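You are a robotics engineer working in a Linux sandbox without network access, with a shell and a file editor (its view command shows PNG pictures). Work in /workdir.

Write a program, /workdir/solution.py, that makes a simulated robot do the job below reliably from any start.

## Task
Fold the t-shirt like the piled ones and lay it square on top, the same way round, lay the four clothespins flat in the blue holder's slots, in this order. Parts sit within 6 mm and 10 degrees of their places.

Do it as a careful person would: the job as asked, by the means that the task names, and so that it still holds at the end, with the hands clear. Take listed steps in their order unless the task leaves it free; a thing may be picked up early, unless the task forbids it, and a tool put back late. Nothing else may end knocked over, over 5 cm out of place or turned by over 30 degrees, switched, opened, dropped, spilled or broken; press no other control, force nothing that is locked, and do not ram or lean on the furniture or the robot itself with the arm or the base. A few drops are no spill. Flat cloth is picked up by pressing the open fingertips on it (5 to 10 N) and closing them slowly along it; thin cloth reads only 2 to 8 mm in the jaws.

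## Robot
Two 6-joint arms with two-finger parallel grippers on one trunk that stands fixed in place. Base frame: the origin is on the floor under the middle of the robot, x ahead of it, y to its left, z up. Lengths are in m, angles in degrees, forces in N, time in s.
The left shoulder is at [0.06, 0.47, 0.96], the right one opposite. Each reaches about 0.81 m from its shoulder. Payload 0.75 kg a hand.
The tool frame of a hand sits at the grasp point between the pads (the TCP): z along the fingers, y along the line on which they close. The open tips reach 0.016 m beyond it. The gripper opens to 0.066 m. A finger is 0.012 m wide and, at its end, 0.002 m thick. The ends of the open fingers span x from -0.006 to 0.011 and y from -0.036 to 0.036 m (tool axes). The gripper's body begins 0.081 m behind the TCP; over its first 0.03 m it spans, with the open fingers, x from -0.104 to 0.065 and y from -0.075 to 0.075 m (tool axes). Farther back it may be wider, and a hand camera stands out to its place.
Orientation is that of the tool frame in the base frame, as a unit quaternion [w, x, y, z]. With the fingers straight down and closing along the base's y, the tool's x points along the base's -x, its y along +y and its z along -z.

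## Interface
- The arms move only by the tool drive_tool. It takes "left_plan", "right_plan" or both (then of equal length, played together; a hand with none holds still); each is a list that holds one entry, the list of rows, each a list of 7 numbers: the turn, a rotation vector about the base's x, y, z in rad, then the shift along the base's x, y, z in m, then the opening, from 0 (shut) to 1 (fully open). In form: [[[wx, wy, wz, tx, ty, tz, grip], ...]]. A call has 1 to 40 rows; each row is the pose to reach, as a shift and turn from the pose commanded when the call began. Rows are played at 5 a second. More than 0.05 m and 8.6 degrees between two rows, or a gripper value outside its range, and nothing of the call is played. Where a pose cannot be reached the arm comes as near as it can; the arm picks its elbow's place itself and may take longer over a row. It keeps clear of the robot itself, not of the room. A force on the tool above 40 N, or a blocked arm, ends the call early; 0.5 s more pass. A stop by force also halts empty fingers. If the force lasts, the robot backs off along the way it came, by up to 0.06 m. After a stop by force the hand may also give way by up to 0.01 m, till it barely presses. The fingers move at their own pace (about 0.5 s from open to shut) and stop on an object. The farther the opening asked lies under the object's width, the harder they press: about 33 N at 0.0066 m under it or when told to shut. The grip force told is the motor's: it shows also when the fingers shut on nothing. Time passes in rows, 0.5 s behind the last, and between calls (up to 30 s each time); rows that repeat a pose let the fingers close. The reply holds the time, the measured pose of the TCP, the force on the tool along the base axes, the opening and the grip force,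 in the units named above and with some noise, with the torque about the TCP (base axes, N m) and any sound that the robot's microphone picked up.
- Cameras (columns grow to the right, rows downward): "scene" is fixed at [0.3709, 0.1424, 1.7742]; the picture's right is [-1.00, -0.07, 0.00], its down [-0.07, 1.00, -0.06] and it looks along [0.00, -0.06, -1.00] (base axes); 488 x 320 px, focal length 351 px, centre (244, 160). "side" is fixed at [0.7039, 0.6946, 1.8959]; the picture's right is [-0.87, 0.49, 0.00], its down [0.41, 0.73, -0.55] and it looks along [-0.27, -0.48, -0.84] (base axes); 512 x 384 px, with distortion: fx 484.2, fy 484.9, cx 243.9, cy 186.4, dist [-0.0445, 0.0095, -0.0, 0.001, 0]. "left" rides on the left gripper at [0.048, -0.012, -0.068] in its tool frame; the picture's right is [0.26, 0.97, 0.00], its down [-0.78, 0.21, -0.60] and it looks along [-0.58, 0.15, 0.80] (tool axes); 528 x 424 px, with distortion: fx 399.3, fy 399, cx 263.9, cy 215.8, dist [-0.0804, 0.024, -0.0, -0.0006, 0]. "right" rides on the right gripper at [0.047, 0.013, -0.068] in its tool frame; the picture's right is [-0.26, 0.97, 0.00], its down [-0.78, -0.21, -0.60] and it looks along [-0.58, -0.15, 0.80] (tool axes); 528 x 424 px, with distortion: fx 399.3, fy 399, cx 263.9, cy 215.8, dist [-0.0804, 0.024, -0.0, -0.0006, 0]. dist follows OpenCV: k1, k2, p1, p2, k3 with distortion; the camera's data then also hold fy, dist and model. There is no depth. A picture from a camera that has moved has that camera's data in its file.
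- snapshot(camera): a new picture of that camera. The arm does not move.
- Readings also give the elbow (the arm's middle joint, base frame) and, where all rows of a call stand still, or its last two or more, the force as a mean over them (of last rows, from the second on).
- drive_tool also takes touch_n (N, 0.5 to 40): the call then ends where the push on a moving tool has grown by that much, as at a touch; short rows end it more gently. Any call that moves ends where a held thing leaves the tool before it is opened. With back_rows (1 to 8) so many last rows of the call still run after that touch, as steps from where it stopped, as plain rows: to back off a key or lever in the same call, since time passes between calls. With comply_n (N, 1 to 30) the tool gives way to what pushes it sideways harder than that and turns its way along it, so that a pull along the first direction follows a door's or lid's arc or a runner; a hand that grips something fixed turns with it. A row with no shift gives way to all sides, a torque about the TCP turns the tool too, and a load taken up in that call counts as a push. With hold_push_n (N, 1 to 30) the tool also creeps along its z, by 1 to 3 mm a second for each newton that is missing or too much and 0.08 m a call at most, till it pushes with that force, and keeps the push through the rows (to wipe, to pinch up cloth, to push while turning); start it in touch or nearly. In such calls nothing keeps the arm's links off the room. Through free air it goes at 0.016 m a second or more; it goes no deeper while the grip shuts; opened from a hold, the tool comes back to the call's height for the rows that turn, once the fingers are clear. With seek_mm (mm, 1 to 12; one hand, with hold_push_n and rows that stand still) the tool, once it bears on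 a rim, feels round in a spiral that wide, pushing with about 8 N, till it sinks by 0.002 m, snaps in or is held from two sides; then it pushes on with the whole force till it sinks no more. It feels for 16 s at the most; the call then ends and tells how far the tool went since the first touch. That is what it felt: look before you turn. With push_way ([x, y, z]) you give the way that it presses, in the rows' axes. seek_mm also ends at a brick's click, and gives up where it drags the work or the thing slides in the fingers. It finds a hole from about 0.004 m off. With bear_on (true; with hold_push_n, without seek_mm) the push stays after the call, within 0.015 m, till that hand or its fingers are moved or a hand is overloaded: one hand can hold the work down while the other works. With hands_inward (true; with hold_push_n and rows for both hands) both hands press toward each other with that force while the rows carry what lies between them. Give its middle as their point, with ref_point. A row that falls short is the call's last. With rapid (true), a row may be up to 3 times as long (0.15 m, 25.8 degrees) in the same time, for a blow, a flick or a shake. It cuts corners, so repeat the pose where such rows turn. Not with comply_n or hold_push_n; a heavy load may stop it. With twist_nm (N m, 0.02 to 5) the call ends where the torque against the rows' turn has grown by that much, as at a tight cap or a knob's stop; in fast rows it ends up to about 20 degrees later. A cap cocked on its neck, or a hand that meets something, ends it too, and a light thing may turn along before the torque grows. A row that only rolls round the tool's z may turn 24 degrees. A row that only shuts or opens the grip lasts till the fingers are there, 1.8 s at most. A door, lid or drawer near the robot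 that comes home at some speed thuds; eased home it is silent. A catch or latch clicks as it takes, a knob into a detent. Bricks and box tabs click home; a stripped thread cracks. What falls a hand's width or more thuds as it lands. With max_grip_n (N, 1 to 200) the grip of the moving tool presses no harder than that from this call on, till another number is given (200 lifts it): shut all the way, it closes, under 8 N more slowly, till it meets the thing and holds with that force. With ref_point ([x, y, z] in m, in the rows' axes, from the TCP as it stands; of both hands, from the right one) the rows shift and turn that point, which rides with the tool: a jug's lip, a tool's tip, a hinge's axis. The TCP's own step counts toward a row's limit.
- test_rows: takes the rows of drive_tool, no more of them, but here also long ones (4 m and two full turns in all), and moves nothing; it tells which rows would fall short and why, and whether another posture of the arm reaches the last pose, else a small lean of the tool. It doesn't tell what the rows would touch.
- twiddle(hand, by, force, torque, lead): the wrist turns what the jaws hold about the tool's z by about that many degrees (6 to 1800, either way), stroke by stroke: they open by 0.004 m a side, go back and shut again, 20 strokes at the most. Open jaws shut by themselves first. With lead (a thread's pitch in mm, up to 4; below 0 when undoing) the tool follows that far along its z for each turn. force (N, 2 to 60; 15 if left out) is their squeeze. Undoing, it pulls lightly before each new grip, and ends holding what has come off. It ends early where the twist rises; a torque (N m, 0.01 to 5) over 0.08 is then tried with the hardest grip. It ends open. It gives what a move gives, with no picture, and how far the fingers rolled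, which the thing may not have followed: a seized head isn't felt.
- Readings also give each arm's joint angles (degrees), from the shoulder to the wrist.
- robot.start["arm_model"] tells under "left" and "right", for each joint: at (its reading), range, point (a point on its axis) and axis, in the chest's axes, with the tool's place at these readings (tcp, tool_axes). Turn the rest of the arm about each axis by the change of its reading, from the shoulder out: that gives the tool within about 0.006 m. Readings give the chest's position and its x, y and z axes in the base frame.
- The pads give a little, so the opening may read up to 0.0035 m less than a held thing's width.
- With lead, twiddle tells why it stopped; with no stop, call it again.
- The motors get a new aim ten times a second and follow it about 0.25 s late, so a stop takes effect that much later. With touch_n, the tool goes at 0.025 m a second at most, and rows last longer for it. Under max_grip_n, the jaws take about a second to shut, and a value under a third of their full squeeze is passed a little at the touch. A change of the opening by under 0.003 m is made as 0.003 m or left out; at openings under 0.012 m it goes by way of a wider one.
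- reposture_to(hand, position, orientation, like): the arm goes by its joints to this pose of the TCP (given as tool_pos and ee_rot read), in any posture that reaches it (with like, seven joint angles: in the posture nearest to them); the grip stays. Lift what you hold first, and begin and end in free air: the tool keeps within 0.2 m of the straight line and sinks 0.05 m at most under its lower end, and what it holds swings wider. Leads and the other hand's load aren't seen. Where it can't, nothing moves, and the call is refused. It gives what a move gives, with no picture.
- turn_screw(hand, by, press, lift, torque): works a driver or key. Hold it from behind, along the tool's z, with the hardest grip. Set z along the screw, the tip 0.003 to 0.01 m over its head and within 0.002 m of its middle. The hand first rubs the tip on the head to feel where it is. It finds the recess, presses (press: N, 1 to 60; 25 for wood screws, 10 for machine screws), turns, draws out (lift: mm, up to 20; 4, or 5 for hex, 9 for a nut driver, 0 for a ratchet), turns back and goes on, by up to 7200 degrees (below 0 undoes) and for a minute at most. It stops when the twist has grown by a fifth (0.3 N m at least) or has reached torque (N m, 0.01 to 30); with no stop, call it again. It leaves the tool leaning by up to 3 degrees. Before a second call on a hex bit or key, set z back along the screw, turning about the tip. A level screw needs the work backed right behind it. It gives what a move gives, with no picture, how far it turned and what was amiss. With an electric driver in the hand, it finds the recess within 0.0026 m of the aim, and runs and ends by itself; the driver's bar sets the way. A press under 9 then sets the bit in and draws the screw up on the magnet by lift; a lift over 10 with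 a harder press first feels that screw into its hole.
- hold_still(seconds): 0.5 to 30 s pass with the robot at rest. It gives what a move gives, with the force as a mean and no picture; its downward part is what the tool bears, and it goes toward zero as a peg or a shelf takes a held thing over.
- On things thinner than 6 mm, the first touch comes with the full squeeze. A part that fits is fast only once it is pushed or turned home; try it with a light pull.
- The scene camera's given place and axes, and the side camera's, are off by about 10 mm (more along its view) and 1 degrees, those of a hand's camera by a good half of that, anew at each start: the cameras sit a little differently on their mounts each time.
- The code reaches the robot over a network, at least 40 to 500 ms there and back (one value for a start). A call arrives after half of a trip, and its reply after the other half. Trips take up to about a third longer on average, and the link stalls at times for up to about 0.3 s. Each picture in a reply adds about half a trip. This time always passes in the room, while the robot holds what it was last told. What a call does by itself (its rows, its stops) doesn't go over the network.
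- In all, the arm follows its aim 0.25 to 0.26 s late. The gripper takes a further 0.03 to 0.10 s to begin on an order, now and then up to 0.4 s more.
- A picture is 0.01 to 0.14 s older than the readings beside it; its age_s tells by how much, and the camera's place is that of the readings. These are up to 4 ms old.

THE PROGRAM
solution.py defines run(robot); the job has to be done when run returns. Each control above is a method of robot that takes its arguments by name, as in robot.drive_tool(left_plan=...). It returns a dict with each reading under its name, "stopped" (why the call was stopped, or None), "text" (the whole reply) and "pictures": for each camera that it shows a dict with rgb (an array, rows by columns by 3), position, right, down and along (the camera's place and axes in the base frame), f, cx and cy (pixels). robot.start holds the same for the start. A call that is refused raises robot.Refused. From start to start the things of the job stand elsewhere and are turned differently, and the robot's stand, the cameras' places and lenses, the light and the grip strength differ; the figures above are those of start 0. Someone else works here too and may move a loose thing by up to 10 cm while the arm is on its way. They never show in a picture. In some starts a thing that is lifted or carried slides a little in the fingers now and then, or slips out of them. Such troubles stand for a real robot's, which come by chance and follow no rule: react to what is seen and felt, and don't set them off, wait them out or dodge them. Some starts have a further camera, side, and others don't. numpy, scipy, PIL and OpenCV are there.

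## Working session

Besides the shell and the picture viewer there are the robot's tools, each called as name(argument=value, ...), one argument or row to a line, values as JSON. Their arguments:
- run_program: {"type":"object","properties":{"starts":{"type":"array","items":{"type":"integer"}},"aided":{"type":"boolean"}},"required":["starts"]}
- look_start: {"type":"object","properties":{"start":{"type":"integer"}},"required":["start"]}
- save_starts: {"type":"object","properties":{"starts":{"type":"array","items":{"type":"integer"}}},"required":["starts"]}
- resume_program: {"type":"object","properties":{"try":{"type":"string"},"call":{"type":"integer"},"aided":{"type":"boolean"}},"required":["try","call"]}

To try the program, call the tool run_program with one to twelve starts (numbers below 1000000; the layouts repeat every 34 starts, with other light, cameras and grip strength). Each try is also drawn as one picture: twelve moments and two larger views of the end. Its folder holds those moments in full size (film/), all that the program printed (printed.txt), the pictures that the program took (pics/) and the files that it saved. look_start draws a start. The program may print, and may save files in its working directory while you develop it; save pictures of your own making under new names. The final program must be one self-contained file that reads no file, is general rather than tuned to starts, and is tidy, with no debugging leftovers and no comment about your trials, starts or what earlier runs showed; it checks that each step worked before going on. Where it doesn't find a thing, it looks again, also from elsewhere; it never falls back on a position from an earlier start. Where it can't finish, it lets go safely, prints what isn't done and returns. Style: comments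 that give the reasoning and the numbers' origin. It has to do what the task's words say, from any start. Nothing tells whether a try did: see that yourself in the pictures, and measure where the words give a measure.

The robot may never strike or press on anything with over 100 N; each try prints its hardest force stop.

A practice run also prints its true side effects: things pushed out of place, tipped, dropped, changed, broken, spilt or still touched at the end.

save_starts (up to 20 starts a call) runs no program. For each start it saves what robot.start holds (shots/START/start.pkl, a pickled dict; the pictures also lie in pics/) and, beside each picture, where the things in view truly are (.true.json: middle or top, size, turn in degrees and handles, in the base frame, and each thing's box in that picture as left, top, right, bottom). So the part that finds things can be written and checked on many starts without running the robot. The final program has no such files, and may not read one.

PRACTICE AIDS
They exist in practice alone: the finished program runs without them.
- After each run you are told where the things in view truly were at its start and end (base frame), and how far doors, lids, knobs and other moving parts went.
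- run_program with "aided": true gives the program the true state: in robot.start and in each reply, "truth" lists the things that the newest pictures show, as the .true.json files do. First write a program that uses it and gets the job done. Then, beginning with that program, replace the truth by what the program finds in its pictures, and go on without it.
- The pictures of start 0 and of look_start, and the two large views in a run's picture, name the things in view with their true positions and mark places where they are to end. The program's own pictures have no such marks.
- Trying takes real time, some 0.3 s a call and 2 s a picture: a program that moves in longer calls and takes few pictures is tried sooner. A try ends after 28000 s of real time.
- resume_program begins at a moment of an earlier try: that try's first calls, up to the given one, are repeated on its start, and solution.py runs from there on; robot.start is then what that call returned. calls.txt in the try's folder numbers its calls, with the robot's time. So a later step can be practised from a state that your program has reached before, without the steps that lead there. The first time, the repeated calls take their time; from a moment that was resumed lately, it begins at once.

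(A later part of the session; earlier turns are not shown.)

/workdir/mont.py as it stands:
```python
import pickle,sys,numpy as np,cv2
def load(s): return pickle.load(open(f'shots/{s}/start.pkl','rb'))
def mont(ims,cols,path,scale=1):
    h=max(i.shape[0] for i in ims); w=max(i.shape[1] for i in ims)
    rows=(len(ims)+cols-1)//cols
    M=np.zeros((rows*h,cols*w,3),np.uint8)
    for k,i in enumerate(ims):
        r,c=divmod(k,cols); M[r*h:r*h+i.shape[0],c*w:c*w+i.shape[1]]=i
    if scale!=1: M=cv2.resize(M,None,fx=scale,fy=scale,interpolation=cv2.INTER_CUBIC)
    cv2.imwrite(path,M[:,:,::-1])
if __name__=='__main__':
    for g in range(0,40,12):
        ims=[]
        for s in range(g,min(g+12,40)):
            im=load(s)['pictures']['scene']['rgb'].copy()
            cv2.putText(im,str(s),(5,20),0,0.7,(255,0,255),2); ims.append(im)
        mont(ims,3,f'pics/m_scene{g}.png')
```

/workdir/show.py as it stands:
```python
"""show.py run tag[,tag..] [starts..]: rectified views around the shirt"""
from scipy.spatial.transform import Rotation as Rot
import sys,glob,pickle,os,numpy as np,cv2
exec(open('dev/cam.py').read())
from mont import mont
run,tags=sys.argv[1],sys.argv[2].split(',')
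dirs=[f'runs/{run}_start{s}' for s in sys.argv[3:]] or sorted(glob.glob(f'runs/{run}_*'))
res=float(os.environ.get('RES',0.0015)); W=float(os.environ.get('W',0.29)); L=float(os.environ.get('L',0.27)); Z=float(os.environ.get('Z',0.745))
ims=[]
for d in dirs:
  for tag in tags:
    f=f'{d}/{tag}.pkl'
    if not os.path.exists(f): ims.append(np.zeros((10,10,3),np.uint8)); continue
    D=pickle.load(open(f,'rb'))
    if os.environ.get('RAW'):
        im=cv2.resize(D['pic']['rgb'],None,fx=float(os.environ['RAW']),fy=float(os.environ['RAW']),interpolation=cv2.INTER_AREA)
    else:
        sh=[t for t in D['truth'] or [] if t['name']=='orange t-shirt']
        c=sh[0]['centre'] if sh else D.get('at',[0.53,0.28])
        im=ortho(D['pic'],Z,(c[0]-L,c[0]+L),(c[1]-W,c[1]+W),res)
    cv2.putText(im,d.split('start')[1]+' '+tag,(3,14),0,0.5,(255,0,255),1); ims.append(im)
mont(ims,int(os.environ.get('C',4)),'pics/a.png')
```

View /workdir/pics/c.png

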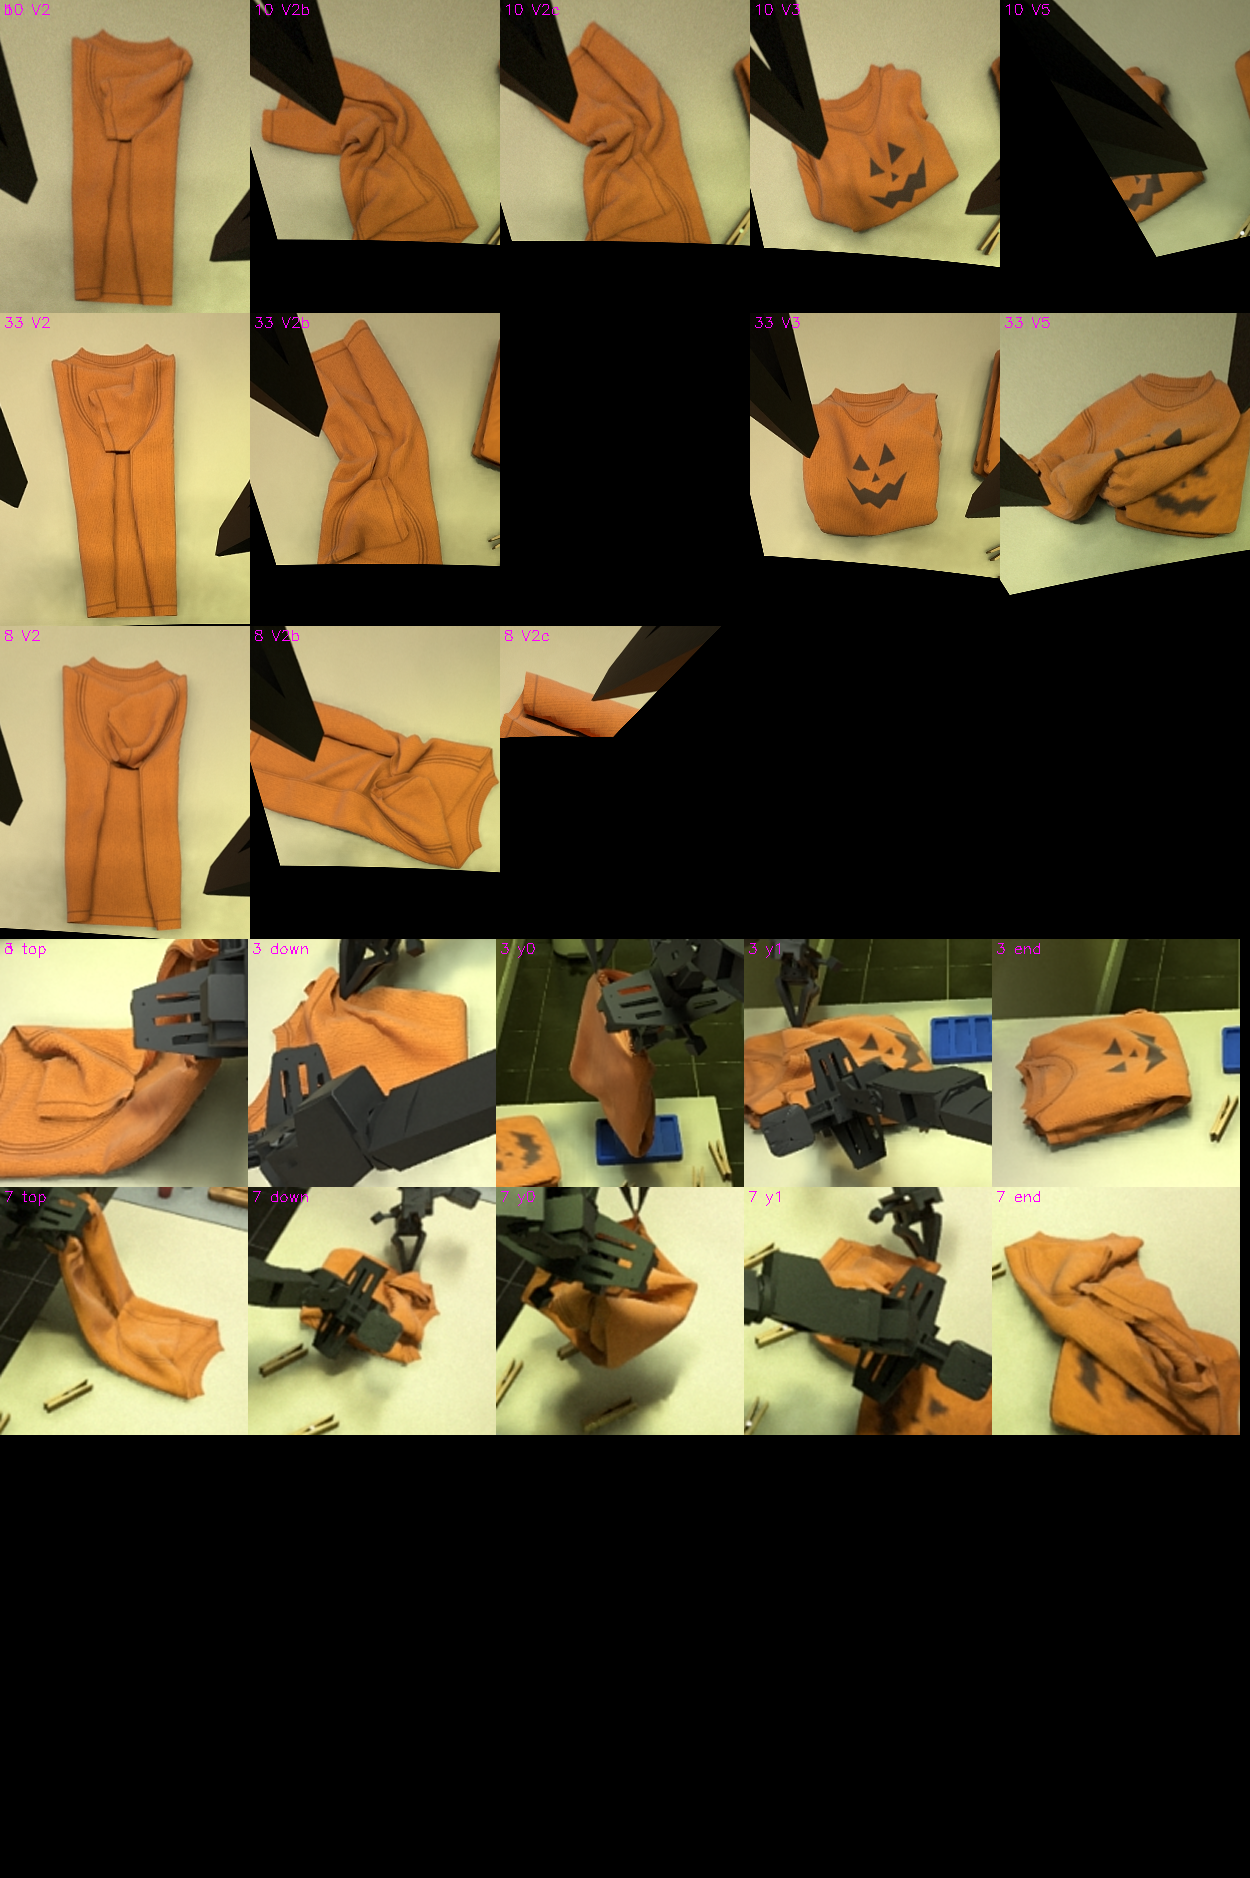

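```bash
cd /workdir; for s in 30 9; do echo == $s; sed -n 1,16p runs/018_start$s/log.txt | cut -c1-175; done; grep -h "^pinch" runs/018_start*/log.txt | awk '{for(i=1;i<=NF;i++) if($i~/^gap=/) printf "%s ",substr($i,5)}'; echo;  C=5 RAW=0.45 python3 show.py 018 lv,V1b,rv,V2,e1 9 30
```

```text
== 30
calib [-1.11 -0.5   0.38  4.48 -1.23  0.49] [ 0.44 -0.32  0.22 -2.46  0.33  2.26] [ 1.6 -4.1] -0.46 [2.6 3.4 1.1 1.2 3.3 0.8 1.8 1.8 1.2 1.2]
('Y', 0.038, 0.022, 10, 1.6)
pile [0.59, -0.137, 0.771] -105.0
ylim 0.04373402769985462 hem [0.2672 0.2834 0.74  ]
  refit 200 [-1.8  2.1  0.3] 0.0004
>> lv [(0, -167, 2), (0, 167, 2), (347, 252, 3), (347, -253, 3), (435, 0, 2)] 1.0 8
hover t=44.1 w=6307 l tip=[297.3 231.   12.9] z=[ 0.08 -0.11 -0.99] q=[-8. 43. 83.  4. 53. 19.] F=[ 0.2  0.5 -2.9] gap=0.0217 gf=0.1 
low t=45.0 w=6309 l tip=[303.9 226.2  13.6] z=[ 0.1  -0.11 -0.99] q=[-8. 43. 83.  5. 51. 19.] F=[ 0.1 -0.3  1.1] gap=0.0217 gf=0.1 
pinch t=48.3 w=6326 l tip=[308.1 224.5   5.5] z=[ 0.12 -0.11 -0.99] q=[-7. 44. 82.  5. 50. 19.] F=[-2.7 -0.1  7.9] gap=0.0 gf=25.5 
down t=54.2 w=6337 l tip=[335.3 -29.4  18.8] z=[ 0.42  0.58 -0.69] q=[ 37.  64.  53. -53.  74.  26.] F=[ 0.8 -1.3  1.6] gap=0.0 gf=24.8 
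  refit 200 [ 0.3 -1.1 -0.1] 0.0003
>> rv [(0, -167, 2), (0, 167, 2), (344, 250, 1), (347, -253, 2), (435, 0, 2)] 1.0 7
hover t=66.1 w=6366 l tip=[ 301.8 -229.6   13.6] z=[ 0.44 -0.1  -0.89] q=[ 44.  62.  48. -22.  49.  23.] F=[ 6.2 -5.1 -2.4] gap=0.022 gf=0.1 
low t=66.8 w=6367 l tip=[ 301.5 -230.8   13.2] z=[ 0.44 -0.1  -0.89] q=[ 44.  62.  49. -22.  48.  23.] F=[ 2.4 -2.5  0. ] gap=0.022 gf=0.1 
pinch t=69.4 w=6378 l tip=[ 304.7 -232.5    6. ] z=[ 0.46 -0.11 -0.88] q=[ 44.  63.  48. -23.  47.  24.] F=[-2.1  1.5  7.8] gap=0.002 gf=26.1 
down t=73.0 w=6399 l tip=[336.5  28.7  25.9] z=[ 0.39 -0.58 -0.71] q=[  4.  44.  91.  66.  38. -20.] F=[1.5 0.5 2.2] gap=0.0017 gf=25.1 
== 9
calib [-0.73 -0.77  0.7   2.14  0.62 -3.37] [-0.42 -0.5   0.35  0.8   1.48 -0.08] [-5.3 -1.1] 0.13 [0.9 2.2 0.7 1.3 2.9 1.4 1.9 1.3 2.8 1.1]
('Y', 0.04, 0.032, 8, 1.2)
pile [0.508, -0.198, 0.771] -87.0
ylim 0.09976991960546748 hem [0.2156 0.2896 0.74  ]
  refit 200 [-1.1  1.9  0.4] 0.0004
>> lv [(0, -167, 2), (0, 167, 2), (346, 252, 3), (345, -253, 3), (434, 0, 2)] 1.0 8
hover t=50.9 w=6276 l tip=[299.  228.9  12.5] z=[ 0.07 -0.12 -0.99] q=[-8. 38. 93.  9. 46. 19.] F=[ 3.6  0.6 -2.5] gap=0.0215 gf=0.0 
low t=51.9 w=6279 l tip=[300.8 228.    8.2] z=[ 0.08 -0.12 -0.99] q=[-7. 38. 93.  8. 45. 18.] F=[ 1.1 -0.3  1.2] gap=0.0215 gf=0.0 
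pinch t=54.6 w=6292 l tip=[299.5 228.6   4.7] z=[ 0.08 -0.11 -0.99] q=[-7. 39. 93.  8. 44. 18.] F=[ 0.3 -0.2  2.7] gap=0.0089 gf=0.9 stopped in row 6 (left hand): the held thi
down t=60.7 w=6333 l tip=[339.1 -28.3  22.5] z=[ 0.4   0.58 -0.71] q=[ 41.  58.  65. -50.  71.  30.] F=[-5.3  3.7  2. ] gap=0.0026 gf=12.3 
  refit 200 [4.7 9.1 1.3] 0.0003
>> rv [(4, -163, 2), (63, 138, 2), (378, -41, 14), (352, -242, 2), (431, 13, 2)] 0.79 26
hover t=74.2 w=6380 l tip=[ 302.1 -215.7   11.7] z=[ 0.23  0.02 -0.97] q=[ 47.  62.  46. -14.  64.  21.] F=[-2.8  2.5 -1.5] gap=0.0218 gf=0.1 
low t=75.2 w=6385 l tip=[ 306.1 -215.5    8.2] z=[ 0.24  0.01 -0.97] q=[ 46.  62.  46. -14.  62.  22.] F=[ 1.7 -1.1  0. ] gap=0.0218 gf=0.1 
pinch t=78.6 w=6405 l tip=[ 310.  -215.5    6.9] z=[ 0.25  0.01 -0.97] q=[ 46.  62.  46. -14.  62.  22.] F=[-1.1 -0.8  7.3] gap=0.0033 gf=27.4 
down t=82.9 w=6437 l tip=[334.2  26.6  25.9] z=[ 0.34 -0.62 -0.71] q=[  5.  40. 102.  75.  37. -27.] F=[0.3 0.  1.5] gap=0.003 gf=27.5 
0.0026 0.0025 0.0211 0.0029 0.0025 0.0029 0.0036 0.0022 0.0245 0.0023 0.002 0.0211 0.0047 0.0023 0.0027 0.0049 0.0049 0.0027 0.0084 0.0 0.002 0.0 0.0009 0.0035 0.0014 0.0023 0.002 0.0026 0.004 0.033 0.0019 0.0022 0.0029 0.0022 0.0038 0.0026 0.0022 0.0042 0.0026 0.0012 0.0089 0.0033 0.0314 0.003 0.0041 0.0067 
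```

View /workdir/pics/a.png

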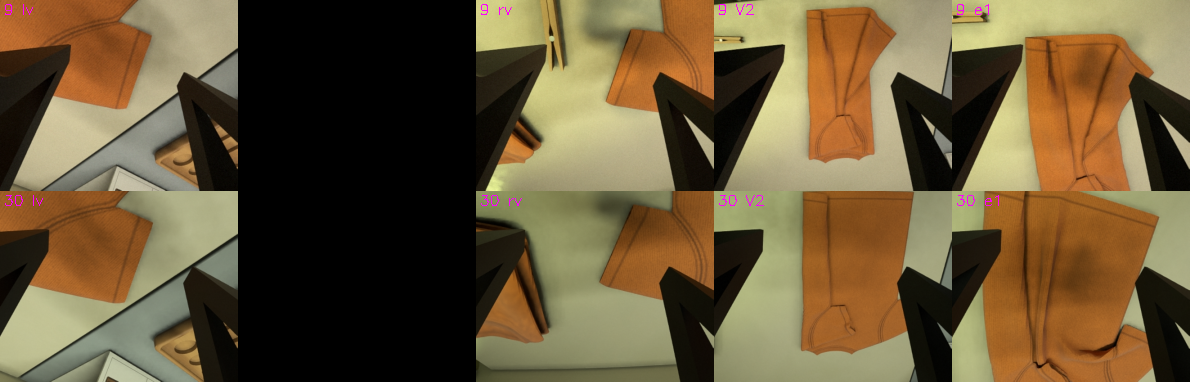

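```bash
cd /workdir; ls; ls dev runs | head -80; wc -l dev/*.py; cat build.py
```

```text
build.py
chain.py
crop.py
dev
ids.json
lay.py
layouts.txt
log.txt
m.py
mont.py
pics
runs
shots
show.py
solution.py
start0
t.py
dev:
base.py
cam.py
dbg.py
e1.py
e2.py
e3.py
e4.py
e5.py
f1_geom.py
f2_cam.py
f3_arm.py
f4_calib.py
kin.py
x1.py
x2.py
x3.py
x4.py
x5.py
x6.py
x7.py
x8.py
xc.py
xd.py
xe.py

runs:
003_start3
004_start2
005_start12
005_start25
005_start3
005_start8
006_start17
006_start18
006_start20
006_start24
006_start30
006_start33
006_start6
006_start9
007_start17
007_start20
007_start30
007_start6
008_start11
008_start29
009_start17
009_start18
009_start20
009_start24
009_start30
009_start33
009_start6
009_start9
010_start17
010_start18
010_start20
010_start24
010_start30
010_start33
010_start6
010_start9
011_start0
011_start18
011_start24
011_start30
011_start33
011_start6
011_start7
011_start9
012_start0
012_start18
012_start24
012_start30
012_start33
012_start6
012_start7
012_start9
013_start0
  114 dev/base.py
   90 dev/cam.py
   49 dev/dbg.py
   22 dev/e1.py
   53 dev/e2.py
   45 dev/e3.py
   16 dev/e4.py
   26 dev/e5.py
  154 dev/f1_geom.py
  109 dev/f2_cam.py
  127 dev/f3_arm.py
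   62 dev/f4_calib.py
   17 dev/kin.py
   44 dev/x1.py
   15 dev/x2.py
   81 dev/x3.py
   31 dev/x4.py
  120 dev/x5.py
  143 dev/x6.py
   39 dev/x7.py
   72 dev/x8.py
   92 dev/xc.py
   49 dev/xd.py
   70 dev/xe.py
 1640 total
"""build.py part... : joins dev parts into solution.py ('f' = all final parts); start_id maps saved starts"""
import sys,glob,pickle,os,json
ids=json.load(open('ids.json'))
for f in glob.glob('shots/*/start.pkl'):
    s=int(f.split('/')[1])
    if s not in ids.values():
        ids['%.4f_%.4f_%.4f'%tuple(pickle.load(open(f,'rb'))['pictures']['scene']['position'])]=s
json.dump(ids,open('ids.json','w'))
files=[]
for p in sys.argv[1:]: files+=sorted(glob.glob('dev/f[0-9]*.py')) if p=='f' else sorted(glob.glob(f'dev/f[{p[1:]}]_*.py')) if p[0]=='f' else [f'dev/{p}.py']
src=''.join(open(f).read().rstrip('\n')+'\n\n\n' for f in files).rstrip('\n')+'\n'
if 'start_id(' in src:
    src+=f"\nIDS={ids}\ndef start_id(robot):\n    return IDS.get('%.4f_%.4f_%.4f'%tuple(robot.start['pictures']['scene']['position']),-1)\n"
compile(src,'solution.py','exec')
open('solution.py','w').write(src)
```

```bash
cd /workdir; cat dev/f1_geom.py dev/f2_cam.py
```

```text
import cv2
import numpy as np
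from scipy.optimize import least_squares
from scipy.spatial.transform import Rotation

# ---------------------------------------------------------------- geometry
# Metres throughout. Headings and leans are in degrees, joint angles in radians.

TABLE = 0.74                                  # height of the table top
UP = np.array([0.0, 0.0, 1.0])
DOWN = np.diag([-1.0, 1.0, -1.0])             # tool axes, fingers down and closing along y
TIP = np.array([0.003, 0.0, 0.016])           # middle of the fingers' ends, tool frame
FULL_GAP = 0.066


def unit(heading):
    """Level unit vector with this heading."""
    return np.array([np.cos(np.radians(heading)), np.sin(np.radians(heading)), 0.0])


def heading_of(v):
    return float(np.degrees(np.arctan2(v[1], v[0])))


def wrap(angle, period=360.0):
    return (angle + period / 2) % period - period / 2


def turn(rotvec):
    return Rotation.from_rotvec(rotvec).as_matrix()


def rotvec(R):
    return Rotation.from_matrix(R).as_rotvec()


def about_y(a):
    return np.array([[np.cos(a), 0, np.sin(a)], [0, 1, 0], [-np.sin(a), 0, np.cos(a)]])


def about_z(a):
    return np.array([[np.cos(a), -np.sin(a), 0], [np.sin(a), np.cos(a), 0], [0, 0, 1]])


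def tipped(lean, toward):
    """The turn that swings downward fingers by `lean` toward a heading."""
    return turn(unit(toward - 90) * np.radians(lean))


def tool_axes(yaw, lean=0.0, toward=None):
    """Fingers down, the camera facing `yaw`, the jaws closing across it; then leaned."""
    return tipped(lean, yaw if toward is None else toward) @ about_z(np.radians(yaw)) @ DOWN


def blend(R0, R1, share):
    return turn(rotvec(R1 @ R0.T) * share) @ R0


class Frame:
    """A place on the table: u runs along its heading, v to the left of that."""

    def __init__(self, x, y, yaw):
        self.origin, self.yaw = np.array([x, y, TABLE]), yaw
        self.u, self.v = unit(yaw), unit(yaw + 90)

    def __call__(self, u, v, height=0.0):
        return self.origin + u * self.u + v * self.v + height * UP

    def local(self, points):
        return (np.asarray(points) - self.origin) @ np.stack([self.u, self.v], 1)

    def shifted(self, u, v, yaw=0.0):
        return Frame(*self(u, v)[:2], self.yaw + yaw)


def signed_distance(points, polygon):
    """Distance of 2-D points from an anticlockwise polygon, negative inside."""
    side = np.roll(polygon, -1, 0) - polygon
    to = points[:, None] - polygon
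    off = to - np.clip((to * side).sum(-1) / (side * side).sum(-1), 0, 1)[..., None] * side
    size = np.linalg.norm(off, axis=-1)
    each, k = np.arange(len(points)), size.argmin(1)
    return size[each, k] * np.sign(side[k, 1] * off[each, k, 0] - side[k, 0] * off[each, k, 1])


# Both arms, from robot.start["arm_model"]: the shoulder turns and pitches, the elbow
# pitches, the wrist rolls, pitches and rolls. The rolls of the left arm are mirrored.
SHOULDER = {"left": np.array([0.06, 0.47, 0.96]), "right": np.array([0.06, -0.47, 0.96])}
MIRROR = {"left": -1.0, "right": 1.0}
UPPER_ARM, FOREARM, HAND = np.array([0.06, 0.0, 0.3]), 0.3, 0.2
SHOULDER_STOP = np.radians(70)


def forward(side, q):
    """Fingertip and tool axes at six joint angles."""
    m = MIRROR[side]
    upper = about_z(m * q[0]) @ about_y(q[1])
    fore = upper @ about_y(q[2])
    R = fore @ about_z(m * q[3]) @ about_y(q[4]) @ about_z(m * q[5])
    return SHOULDER[side] + upper @ UPPER_ARM + fore[:, 2] * FOREARM + R @ (TIP + HAND * UP), R


def inverse(side, tip, R, near):
    """Joint angles for a pose, with the elbow up and the wrist's two rolls close to those of `near`."""
    m = MIRROR[side]
    wrist = tip - R @ (TIP + HAND * UP) - SHOULDER[side]
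    swing, out = np.arctan2(wrist[1], wrist[0]), np.hypot(wrist[0], wrist[1])
    a, b, crook = np.linalg.norm(UPPER_ARM), FOREARM, np.arctan2(UPPER_ARM[0], UPPER_ARM[2])
    bend = np.arccos(np.clip((wrist @ wrist - a * a - b * b) / (2 * a * b), -1, 1))
    pitch = np.arctan2(out, wrist[2]) - np.arctan2(b * np.sin(bend), a + b * np.cos(bend)) - crook
    W = (about_z(swing) @ about_y(pitch + bend + crook) @ about_z(m * near[3])).T @ R
    # With the wrist straight to within a few degrees the pose says nothing of the forearm's roll: it stays.
    x, y = W[:2, 2]
    roll = np.arctan2(2 * x * y, x * x - y * y + max(0.06 ** 2 - x * x - y * y, 0)) / 2
    W = about_z(roll).T @ W
    nod = np.arctan2(W[0, 2], W[2, 2])
    W = about_y(nod).T @ W
    last = near[5] + wrap(m * np.arctan2(W[1, 0], W[0, 0]) - near[5], 2 * np.pi)
    return np.array([m * swing, pitch, bend + crook, near[3] + m * roll, nod, last])


def spare_reach(side, tip, R):
    """How much farther out the wrist could go. Low down, the shoulder's stop sets the limit."""
    wrist = tip - R @ (TIP + HAND * UP) - SHOULDER[side]
    out, height = np.hypot(wrist[0], wrist[1]), wrist[2]
    elbow = about_y(SHOULDER_STOP) @ UPPER_ARM
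    if height < 0.09:
        return elbow[0] + np.sqrt(max(FOREARM ** 2 - (height - elbow[2]) ** 2, 0)) - out - 0.004
    return np.linalg.norm(UPPER_ARM) + FOREARM - 0.008 - np.hypot(out, height)


def within_reach(side, tip, R, margin=0.015, most=90):
    """R, leaned away from the shoulder as little as it takes to reach the tip."""
    away = heading_of(tip - SHOULDER[side])
    for lean in range(most + 1):
        leaned = tipped(lean, away) @ R
        if spare_reach(side, tip, leaned) >= margin:
            break
    return leaned



def outward_axes(side, tip, lean, yaw, margin=0.012):
    """Fingers leaning straight away from the shoulder, as near to `lean` as the arm allows.

    The wrist stays bent by 14 degrees or more: straighter, its two rolls line up and the arm balks.
    """
    away, choice = heading_of(tip - SHOULDER[side]), []
    for trial in range(91):
        R = tool_axes(yaw, trial, away)
        spare = min(spare_reach(side, tip, R), margin)
        if spare < 0 or inverse(side, tip, R, np.zeros(6))[4] > np.radians(14):
            choice.append((spare, -abs(trial - lean), trial))
    return tool_axes(yaw, max(choice)[2], away)
# ---------------------------------------------------------------- pictures

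class Picture:
    """An image with its lens and the camera's place and axes (right, down, along)."""

    def __init__(self, data):
        self.rgb = data["rgb"]
        self.K = np.array([[data["f"], 0, data["cx"]], [0, data.get("fy", data["f"]), data["cy"]], [0, 0, 1]])
        self.dist = np.array(data.get("dist", np.zeros(5)), float)
        self.place = np.array(data["position"], float)
        self.axes = Rotation.from_matrix(np.stack([data["right"], data["down"], data["along"]], 1)).as_matrix()

    def rays(self, pixels):
        """Rays through pixels, in the camera's own axes."""
        flat = cv2.undistortPoints(np.asarray(pixels, float).reshape(-1, 1, 2), self.K, self.dist).reshape(-1, 2)
        return np.c_[flat, np.ones(len(flat))]

    def pixels(self, points):
        seen = (np.asarray(points) - self.place) @ self.axes
        depth = np.maximum(seen[..., 2], 1e-3)
        x, y = seen[..., 0] / depth, seen[..., 1] / depth
        k1, k2, p1, p2, k3 = self.dist
        r2 = np.minimum(x * x + y * y, 1.5)            # the polynomial folds back far outside the frame
        gain = 1 + k1 * r2 + k2 * r2 ** 2 + k3 * r2 ** 3
        x, y = (x * gain + 2 * p1 * x * y + p2 * (r2 + 2 * x * x),
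                y * gain + 2 * p2 * x * y + p1 * (r2 + 2 * y * y))
        return np.clip(np.stack([x, y], -1) * self.K.diagonal()[:2] + self.K[:2, 2], -1e4, 1e4)

    def on_plane(self, pixels, z):
        return meet_plane(self.place, self.rays(pixels) @ self.axes.T, z)


def meet_plane(place, rays, z):
    return place + rays * ((z - place[2]) / np.minimum(rays[:, 2], -1e-3))[:, None]


def colours(rgb):
    """Masks of orange cloth and of bare table.

    (R - G) / (R + G) keeps its value in shadow and under a colour cast: the cloth gives over
    0.15, table and wooden pins under 0.1.
    """
    r, g, b = cv2.split(cv2.GaussianBlur(rgb.astype(np.float32), (0, 0), 0.8))
    redness = (r - g) / (r + g + 30)
    return (redness > 0.125) & (r > 60), (redness < 0.07) & (g > 85) & (b < g + 15)


def cloth_rim(picture):
    """Pixels along the line where cloth meets bare table."""
    cloth, table = colours(picture.rgb)
    cloth = cv2.morphologyEx(cloth.astype(np.uint8), cv2.MORPH_OPEN, np.ones((3, 3), np.uint8))
    by_table = cv2.dilate(table.astype(np.uint8), np.ones((7, 7), np.uint8))
    by_table[:2], by_table[-2:], by_table[:, :2], by_table[:, -2:] = 0, 0, 0, 0
    found = [np.zeros((0, 2))]
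    for contour in cv2.findContours(cloth, cv2.RETR_EXTERNAL, cv2.CHAIN_APPROX_NONE)[0]:
        if cv2.contourArea(contour) > 150:
            p = contour[:, 0]
            along = np.roll(p, -3, 0) - np.roll(p, 3, 0)
            along = along / np.maximum(np.linalg.norm(along, axis=1), 1e-6)[:, None]
            # A contour runs through the last cloth pixels, about half a pixel inside the edge.
            found.append((p + 0.4 * np.c_[-along[:, 1], along[:, 0]])[by_table[p[:, 1], p[:, 0]] > 0])
    return np.concatenate(found)


def thinned(points, most):
    return points[np.linspace(0, len(points) - 1, min(most, len(points))).astype(int)]


# The last 30 mm of a finger as the hand camera sees it (tool frame, y counted from the pad).
FINGER = np.array([[0.0134, 0.0144, -0.014], [0.008, -0.0002, 0.016],
                   [-0.0021, -0.0003, 0.016], [-0.0125, 0.0023, -0.014]])


def fit_mount(picture, place, axes, gap):
    """The hand camera's true place and axes in the tool frame, from the dark fingers' outline.

    Also gives how many outline pixels lie within 1.5 px of the fitted fingers.
    """
    value = cv2.GaussianBlur(picture.rgb.max(2).astype(np.float32), (0, 0), 0.8)
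    box = np.ones((9, 9), np.uint8)
    high, low = cv2.dilate(value, box), cv2.erode(value, box)
    dark = (value < 75) | ((high - low > 70) & (value < (high + low) / 2) & (low < 60))
    dark = cv2.morphologyEx(dark.astype(np.uint8), cv2.MORPH_OPEN, np.ones((3, 3), np.uint8))
    contours = cv2.findContours(dark, cv2.RETR_EXTERNAL, cv2.CHAIN_APPROX_NONE)[0]
    rim = np.concatenate([c[:, 0] for c in contours if cv2.contourArea(c) > 3000] + [np.zeros((0, 2), int)])
    rim = rim[(high[rim[:, 1], rim[:, 0]] > 110) & (rim.min(1) > 3) & (rim[:, 0] < value.shape[1] - 4)]
    if len(rim) < 100:
        return place, axes, 0
    seen, focal = picture.rays(rim)[:, :2], picture.K[0, 0]

    def view(x, points):
        p = (points - place - x[:3]) @ turn(x[3:]) @ axes
        return p[:, :2] / p[:, 2:]

    def misses(x, seen):
        both = np.array([signed_distance(seen, view(x, (FINGER + [0, gap / 2, 0]) * [1, s, 1])[::-s])
                         for s in (-1, 1)])
        return both[abs(both).argmin(0), np.arange(len(seen))] * focal

    x = np.zeros(6)
    for gate, scale in ((60, 10), (25, 5), (10, 2), (4, 1)):
        tips = view(x, np.array([[0, -gap / 2, TIP[2]], [0, gap / 2, TIP[2]]]))
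        near = np.linalg.norm(seen[:, None] - tips, axis=-1).min(1) * focal < 85
        used = seen[near & (abs(misses(x, seen)) < gate)]
        # Two fingertips fix the camera's place far better than its turn, which is held back.
        x = least_squares(lambda x: np.r_[misses(x, used), x[:3] / 0.005, x[3:] / 0.003], x,
                          loss="soft_l1", f_scale=scale, x_scale=0.005).x
    return place + x[:3], turn(x[3:]) @ axes, int((abs(misses(x, used)) < 1.5).sum())
```

```bash
cd /workdir; cat dev/f3_arm.py dev/f4_calib.py
```

```text
# ---------------------------------------------------------------- arms

# Friction makes each joint stop short of its command by about this much, in the way it last moved.
DEAD_BAND = np.radians([0.5, 0.45, 0.4, 0.2, 0.35, 0.4])
ROW_STEP, ROW_TURN = 0.036, 6.5        # leaves room under drive_tool's 0.05 m and 8.6 degrees for the above


class Arm:
    """One arm, moved in true fingertip poses: its joints' errors and friction are allowed for."""

    def __init__(self, robot, side, reading):
        self.robot, self.side = robot, side
        self.reading = reading         # the newest readings, shared by both arms
        self.grip = float(np.clip(self.gap / FULL_GAP, 0, 1))
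        self.offsets = np.zeros(6)     # true minus read joint angles
        self.slack = np.zeros(6)       # how far each joint's command is ahead of the joint
        self.mount = None              # the hand camera's place and axes in the tool frame

    @property
    def gap(self):
        return self.reading[self.side + "_finger_gap"]

    @property
    def force(self):
        return np.array(self.reading[self.side + "_contact_force"])

    def read_pose(self):
        w, x, y, z = self.reading[self.side + "_ee_rot"]
        R = Rotation.from_quat([x, y, z, w]).as_matrix()
        return np.array(self.reading[self.side + "_tool_pos"]) + R @ TIP, R

    @property
    def joints(self):
        told = np.radians(self.reading[self.side + "_joint angles"])[[0, 1, 3, 4, 5, 6]]
        return inverse(self.side, *self.read_pose(), told)      # finer than the told angles

    @property
    def tip(self):
        return forward(self.side, self.joints + self.offsets)[0]

    @property
    def axes(self):
        return forward(self.side, self.joints + self.offsets)[1]

    def send(self, rows, **options):
        return play({self: rows}, **options)

    def move(self, way, grip=None, pace=1.0, **options):
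        return move({self: way}, grip, pace, **options)

    def rows_for(self, poses, grips):
        """drive_tool's rows for true poses, and the joint commands that they end on."""
        q, slack, rows = self.joints, self.slack, []
        tip0, R0 = forward(self.side, q + slack)
        for pose, opening in zip(poses, grips):
            goal = inverse(self.side, *pose, q + self.offsets) - self.offsets
            slack = np.where(abs(goal - q) > np.radians(0.04), np.sign(goal - q) * DEAD_BAND, slack)
            q = goal
            tip, R = forward(self.side, q + slack)
            rows.append([*rotvec(R @ R0.T), *(tip - R @ TIP - tip0 + R0 @ TIP), opening])
        return rows, q + slack

    def settle(self, tip, R, within=0.001):
        """Small moves until the fingertip is read at its goal."""
        for _ in range(4):
            if np.linalg.norm(self.tip - tip) < within or not self.move([(tip, R)]):
                break

    def look(self):
        """A new picture from the hand camera, placed where the camera truly is."""
        self.reading.update(self.robot.snapshot(camera=self.side))
        picture = Picture(self.reading["pictures"][self.side])
        tip, R = self.read_pose()
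        picture.side, picture.joints, picture.gap = self.side, self.joints, self.gap
        picture.given_mount = R.T @ (picture.place - tip) + TIP, R.T @ picture.axes
        if self.mount is None:
            self.mount = picture.given_mount
        picture.place, picture.axes = camera_pose(self.side, picture.joints + self.offsets, self.mount)
        return picture

    def view_pose(self, spot, distance, yaw, lean):
        """The pose that shows a spot from this distance, above the fingertips in the picture."""
        R = tool_axes(yaw, lean)
        sight = np.array([-0.42, -0.15 * MIRROR[self.side], 0.89])
        tip = spot - R @ (sight * distance + [0.045, 0, -0.084])
        return tip, within_reach(self.side, tip, R)


def play(plans, **options):
    """Play each arm's rows of turn, shift and opening together. True if they ran to their end."""
    lead = next(iter(plans))
    lead.reading.update(lead.robot.drive_tool(
        **{arm.side + "_plan": [np.array(rows, float).tolist()] for arm, rows in plans.items()}, **options))
    for arm, rows in plans.items():
        arm.grip = float(rows[-1][6])
        if lead.reading["stopped"]:
            arm.slack = np.zeros(6)    # a stop sets the command to where the tool got
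    return not lead.reading["stopped"]


def move(ways, grip=None, pace=1.0, **options):
    """Take arms through poses (tip, axes) in step and in straight lines; the opening goes evenly to `grip`."""
    poses = {arm: [(arm.tip, arm.axes)] for arm in ways}
    for goals in zip(*ways.values()):
        legs = [(arm, *poses[arm][-1], *goal) for arm, goal in zip(ways, goals)]
        n = 1
        for _, tip0, R0, tip, R in legs:
            swing = np.linalg.norm(rotvec(R @ R0.T))
            rows = max((np.linalg.norm(tip - tip0) + TIP[2] * swing) / ROW_STEP, np.degrees(swing) / ROW_TURN)
            n = max(n, int(rows / pace) + 1)
        for arm, tip0, R0, tip, R in legs:
            poses[arm] += [(tip0 + (tip - tip0) * k / n, blend(R0, R, k / n)) for k in range(1, n + 1)]
    count = len(next(iter(poses.values())))
    grips = {arm: np.linspace(arm.grip, arm.grip if grip is None else grip, count) for arm in ways}
    for first in range(1, count, 40):
        plans = {arm: arm.rows_for(poses[arm][first:first + 40], grips[arm][first:]) for arm in ways}
        if not play({arm: rows for arm, (rows, _) in plans.items()}, **options):
            return False
        for arm, (_, command) in plans.items():
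            arm.slack = np.clip(command - arm.joints, -DEAD_BAND, DEAD_BAND)
    return True


def camera_pose(side, q, mount):
    tip, R = forward(side, q)
    return tip + R @ (mount[0] - TIP), R @ mount[1]

# ---------------------------------------------------------------- the flat shirt, and calibration on it

# Half the outline of the flat shirt as (u from the hem, v from its middle line), measured in the
# hand camera's pictures: hem corner, armpit, the cuff's two ends, shoulder, collar, nape.
HALF_SHIRT = [(0.0, 0.166), (0.265, 0.166), (0.250, 0.204), (0.342, 0.261), (0.3995, 0.163),
              (0.438, 0.067), (0.449, 0.054), (0.436, 0.026), (0.434, 0.0)]
SHIRT = np.array([(u, -v) for u, v in HALF_SHIRT] + HALF_SHIRT[-2::-1])
RIM_Z = TABLE + 0.003                  # the flat shirt's rim

# What is expected of each unknown: six joint offsets, then the hand camera's turn about the fingertips.
ARM_DOUBT = np.radians([1.0, 0.6, 0.5, 3.0, 2.0, 3.0, 0.3, 0.3, 0.05])


def robust_fit(misses, doubt, scales):
    """Least squares whose misses count less beyond each scale in turn; `doubt` holds the unknowns near 0."""
    x = np.zeros(len(doubt))
    for scale in scales:
        for _ in range(4):
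            miss = misses(x)
            slope = np.stack([misses(x + step) - miss for step in np.eye(len(x)) * 1e-5], 1) / 1e-5
            weight = 1 / (1 + (miss / scale) ** 2) / scale ** 2
            x = x - np.linalg.solve(slope.T @ (slope * weight[:, None]) + np.diag(doubt ** -2.0),
                                    slope.T @ (weight * miss) + x / doubt ** 2)
    return x


def calibrate(arms, pictures, shirt):
    """Fit the arms' joint offsets, and the shirt's place, to hand pictures of the flat shirt.

    The offsets, a few degrees at the wrist, hardly change during a job, so one fit serves all of it.
    Returns the shirt's frame and each picture's median miss.
    """
    for arm in arms:
        own = [p for p in pictures if p.side == arm.side]
        for p in own:
            p.fitted_mount = getattr(p, "fitted_mount", None) or fit_mount(p, *p.given_mount, p.gap)
        place, axes, _ = max((p.fitted_mount for p in own), key=lambda fitted: fitted[2])
        arm.mount = place, axes
    rims = [p.rays(thinned(rim, 80)) if len(rim := cloth_rim(p)) else np.zeros((0, 3)) for p in pictures]

    def model(x):
        frame = shirt.shifted(x[0], x[1], np.degrees(x[2]))
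        return frame, {arm.side: (own[:6], (TIP + turn(own[6:]) @ (arm.mount[0] - TIP), turn(own[6:]) @ arm.mount[1]))
                       for arm, own in zip(arms, x[3:].reshape(-1, 9))}

    def misses(x):
        """For each picture, how far its rim lies off the outline, as an angle at the camera."""
        frame, fitted = model(x)
        for p, rays in zip(pictures, rims):
            offsets, mount = fitted[p.side]
            place, axes = camera_pose(p.side, p.joints + offsets, mount)
            points = meet_plane(place, rays @ axes.T, RIM_Z)
            yield signed_distance(frame.local(points), SHIRT) / np.linalg.norm(points - place, axis=1)

    doubt = np.concatenate([[0.05, 0.05, 0.1]] + [ARM_DOUBT] * len(arms))
    x = robust_fit(lambda x: np.concatenate(list(misses(x))), doubt, (0.1, 0.05, 0.025, 0.012, 0.008))
    left_over = [float(np.median(abs(miss))) if len(miss) else np.inf for miss in misses(x)]
    frame, fitted = model(x)
    for arm in arms:
        arm.offsets, arm.mount = fitted[arm.side]
    return frame, left_over
```

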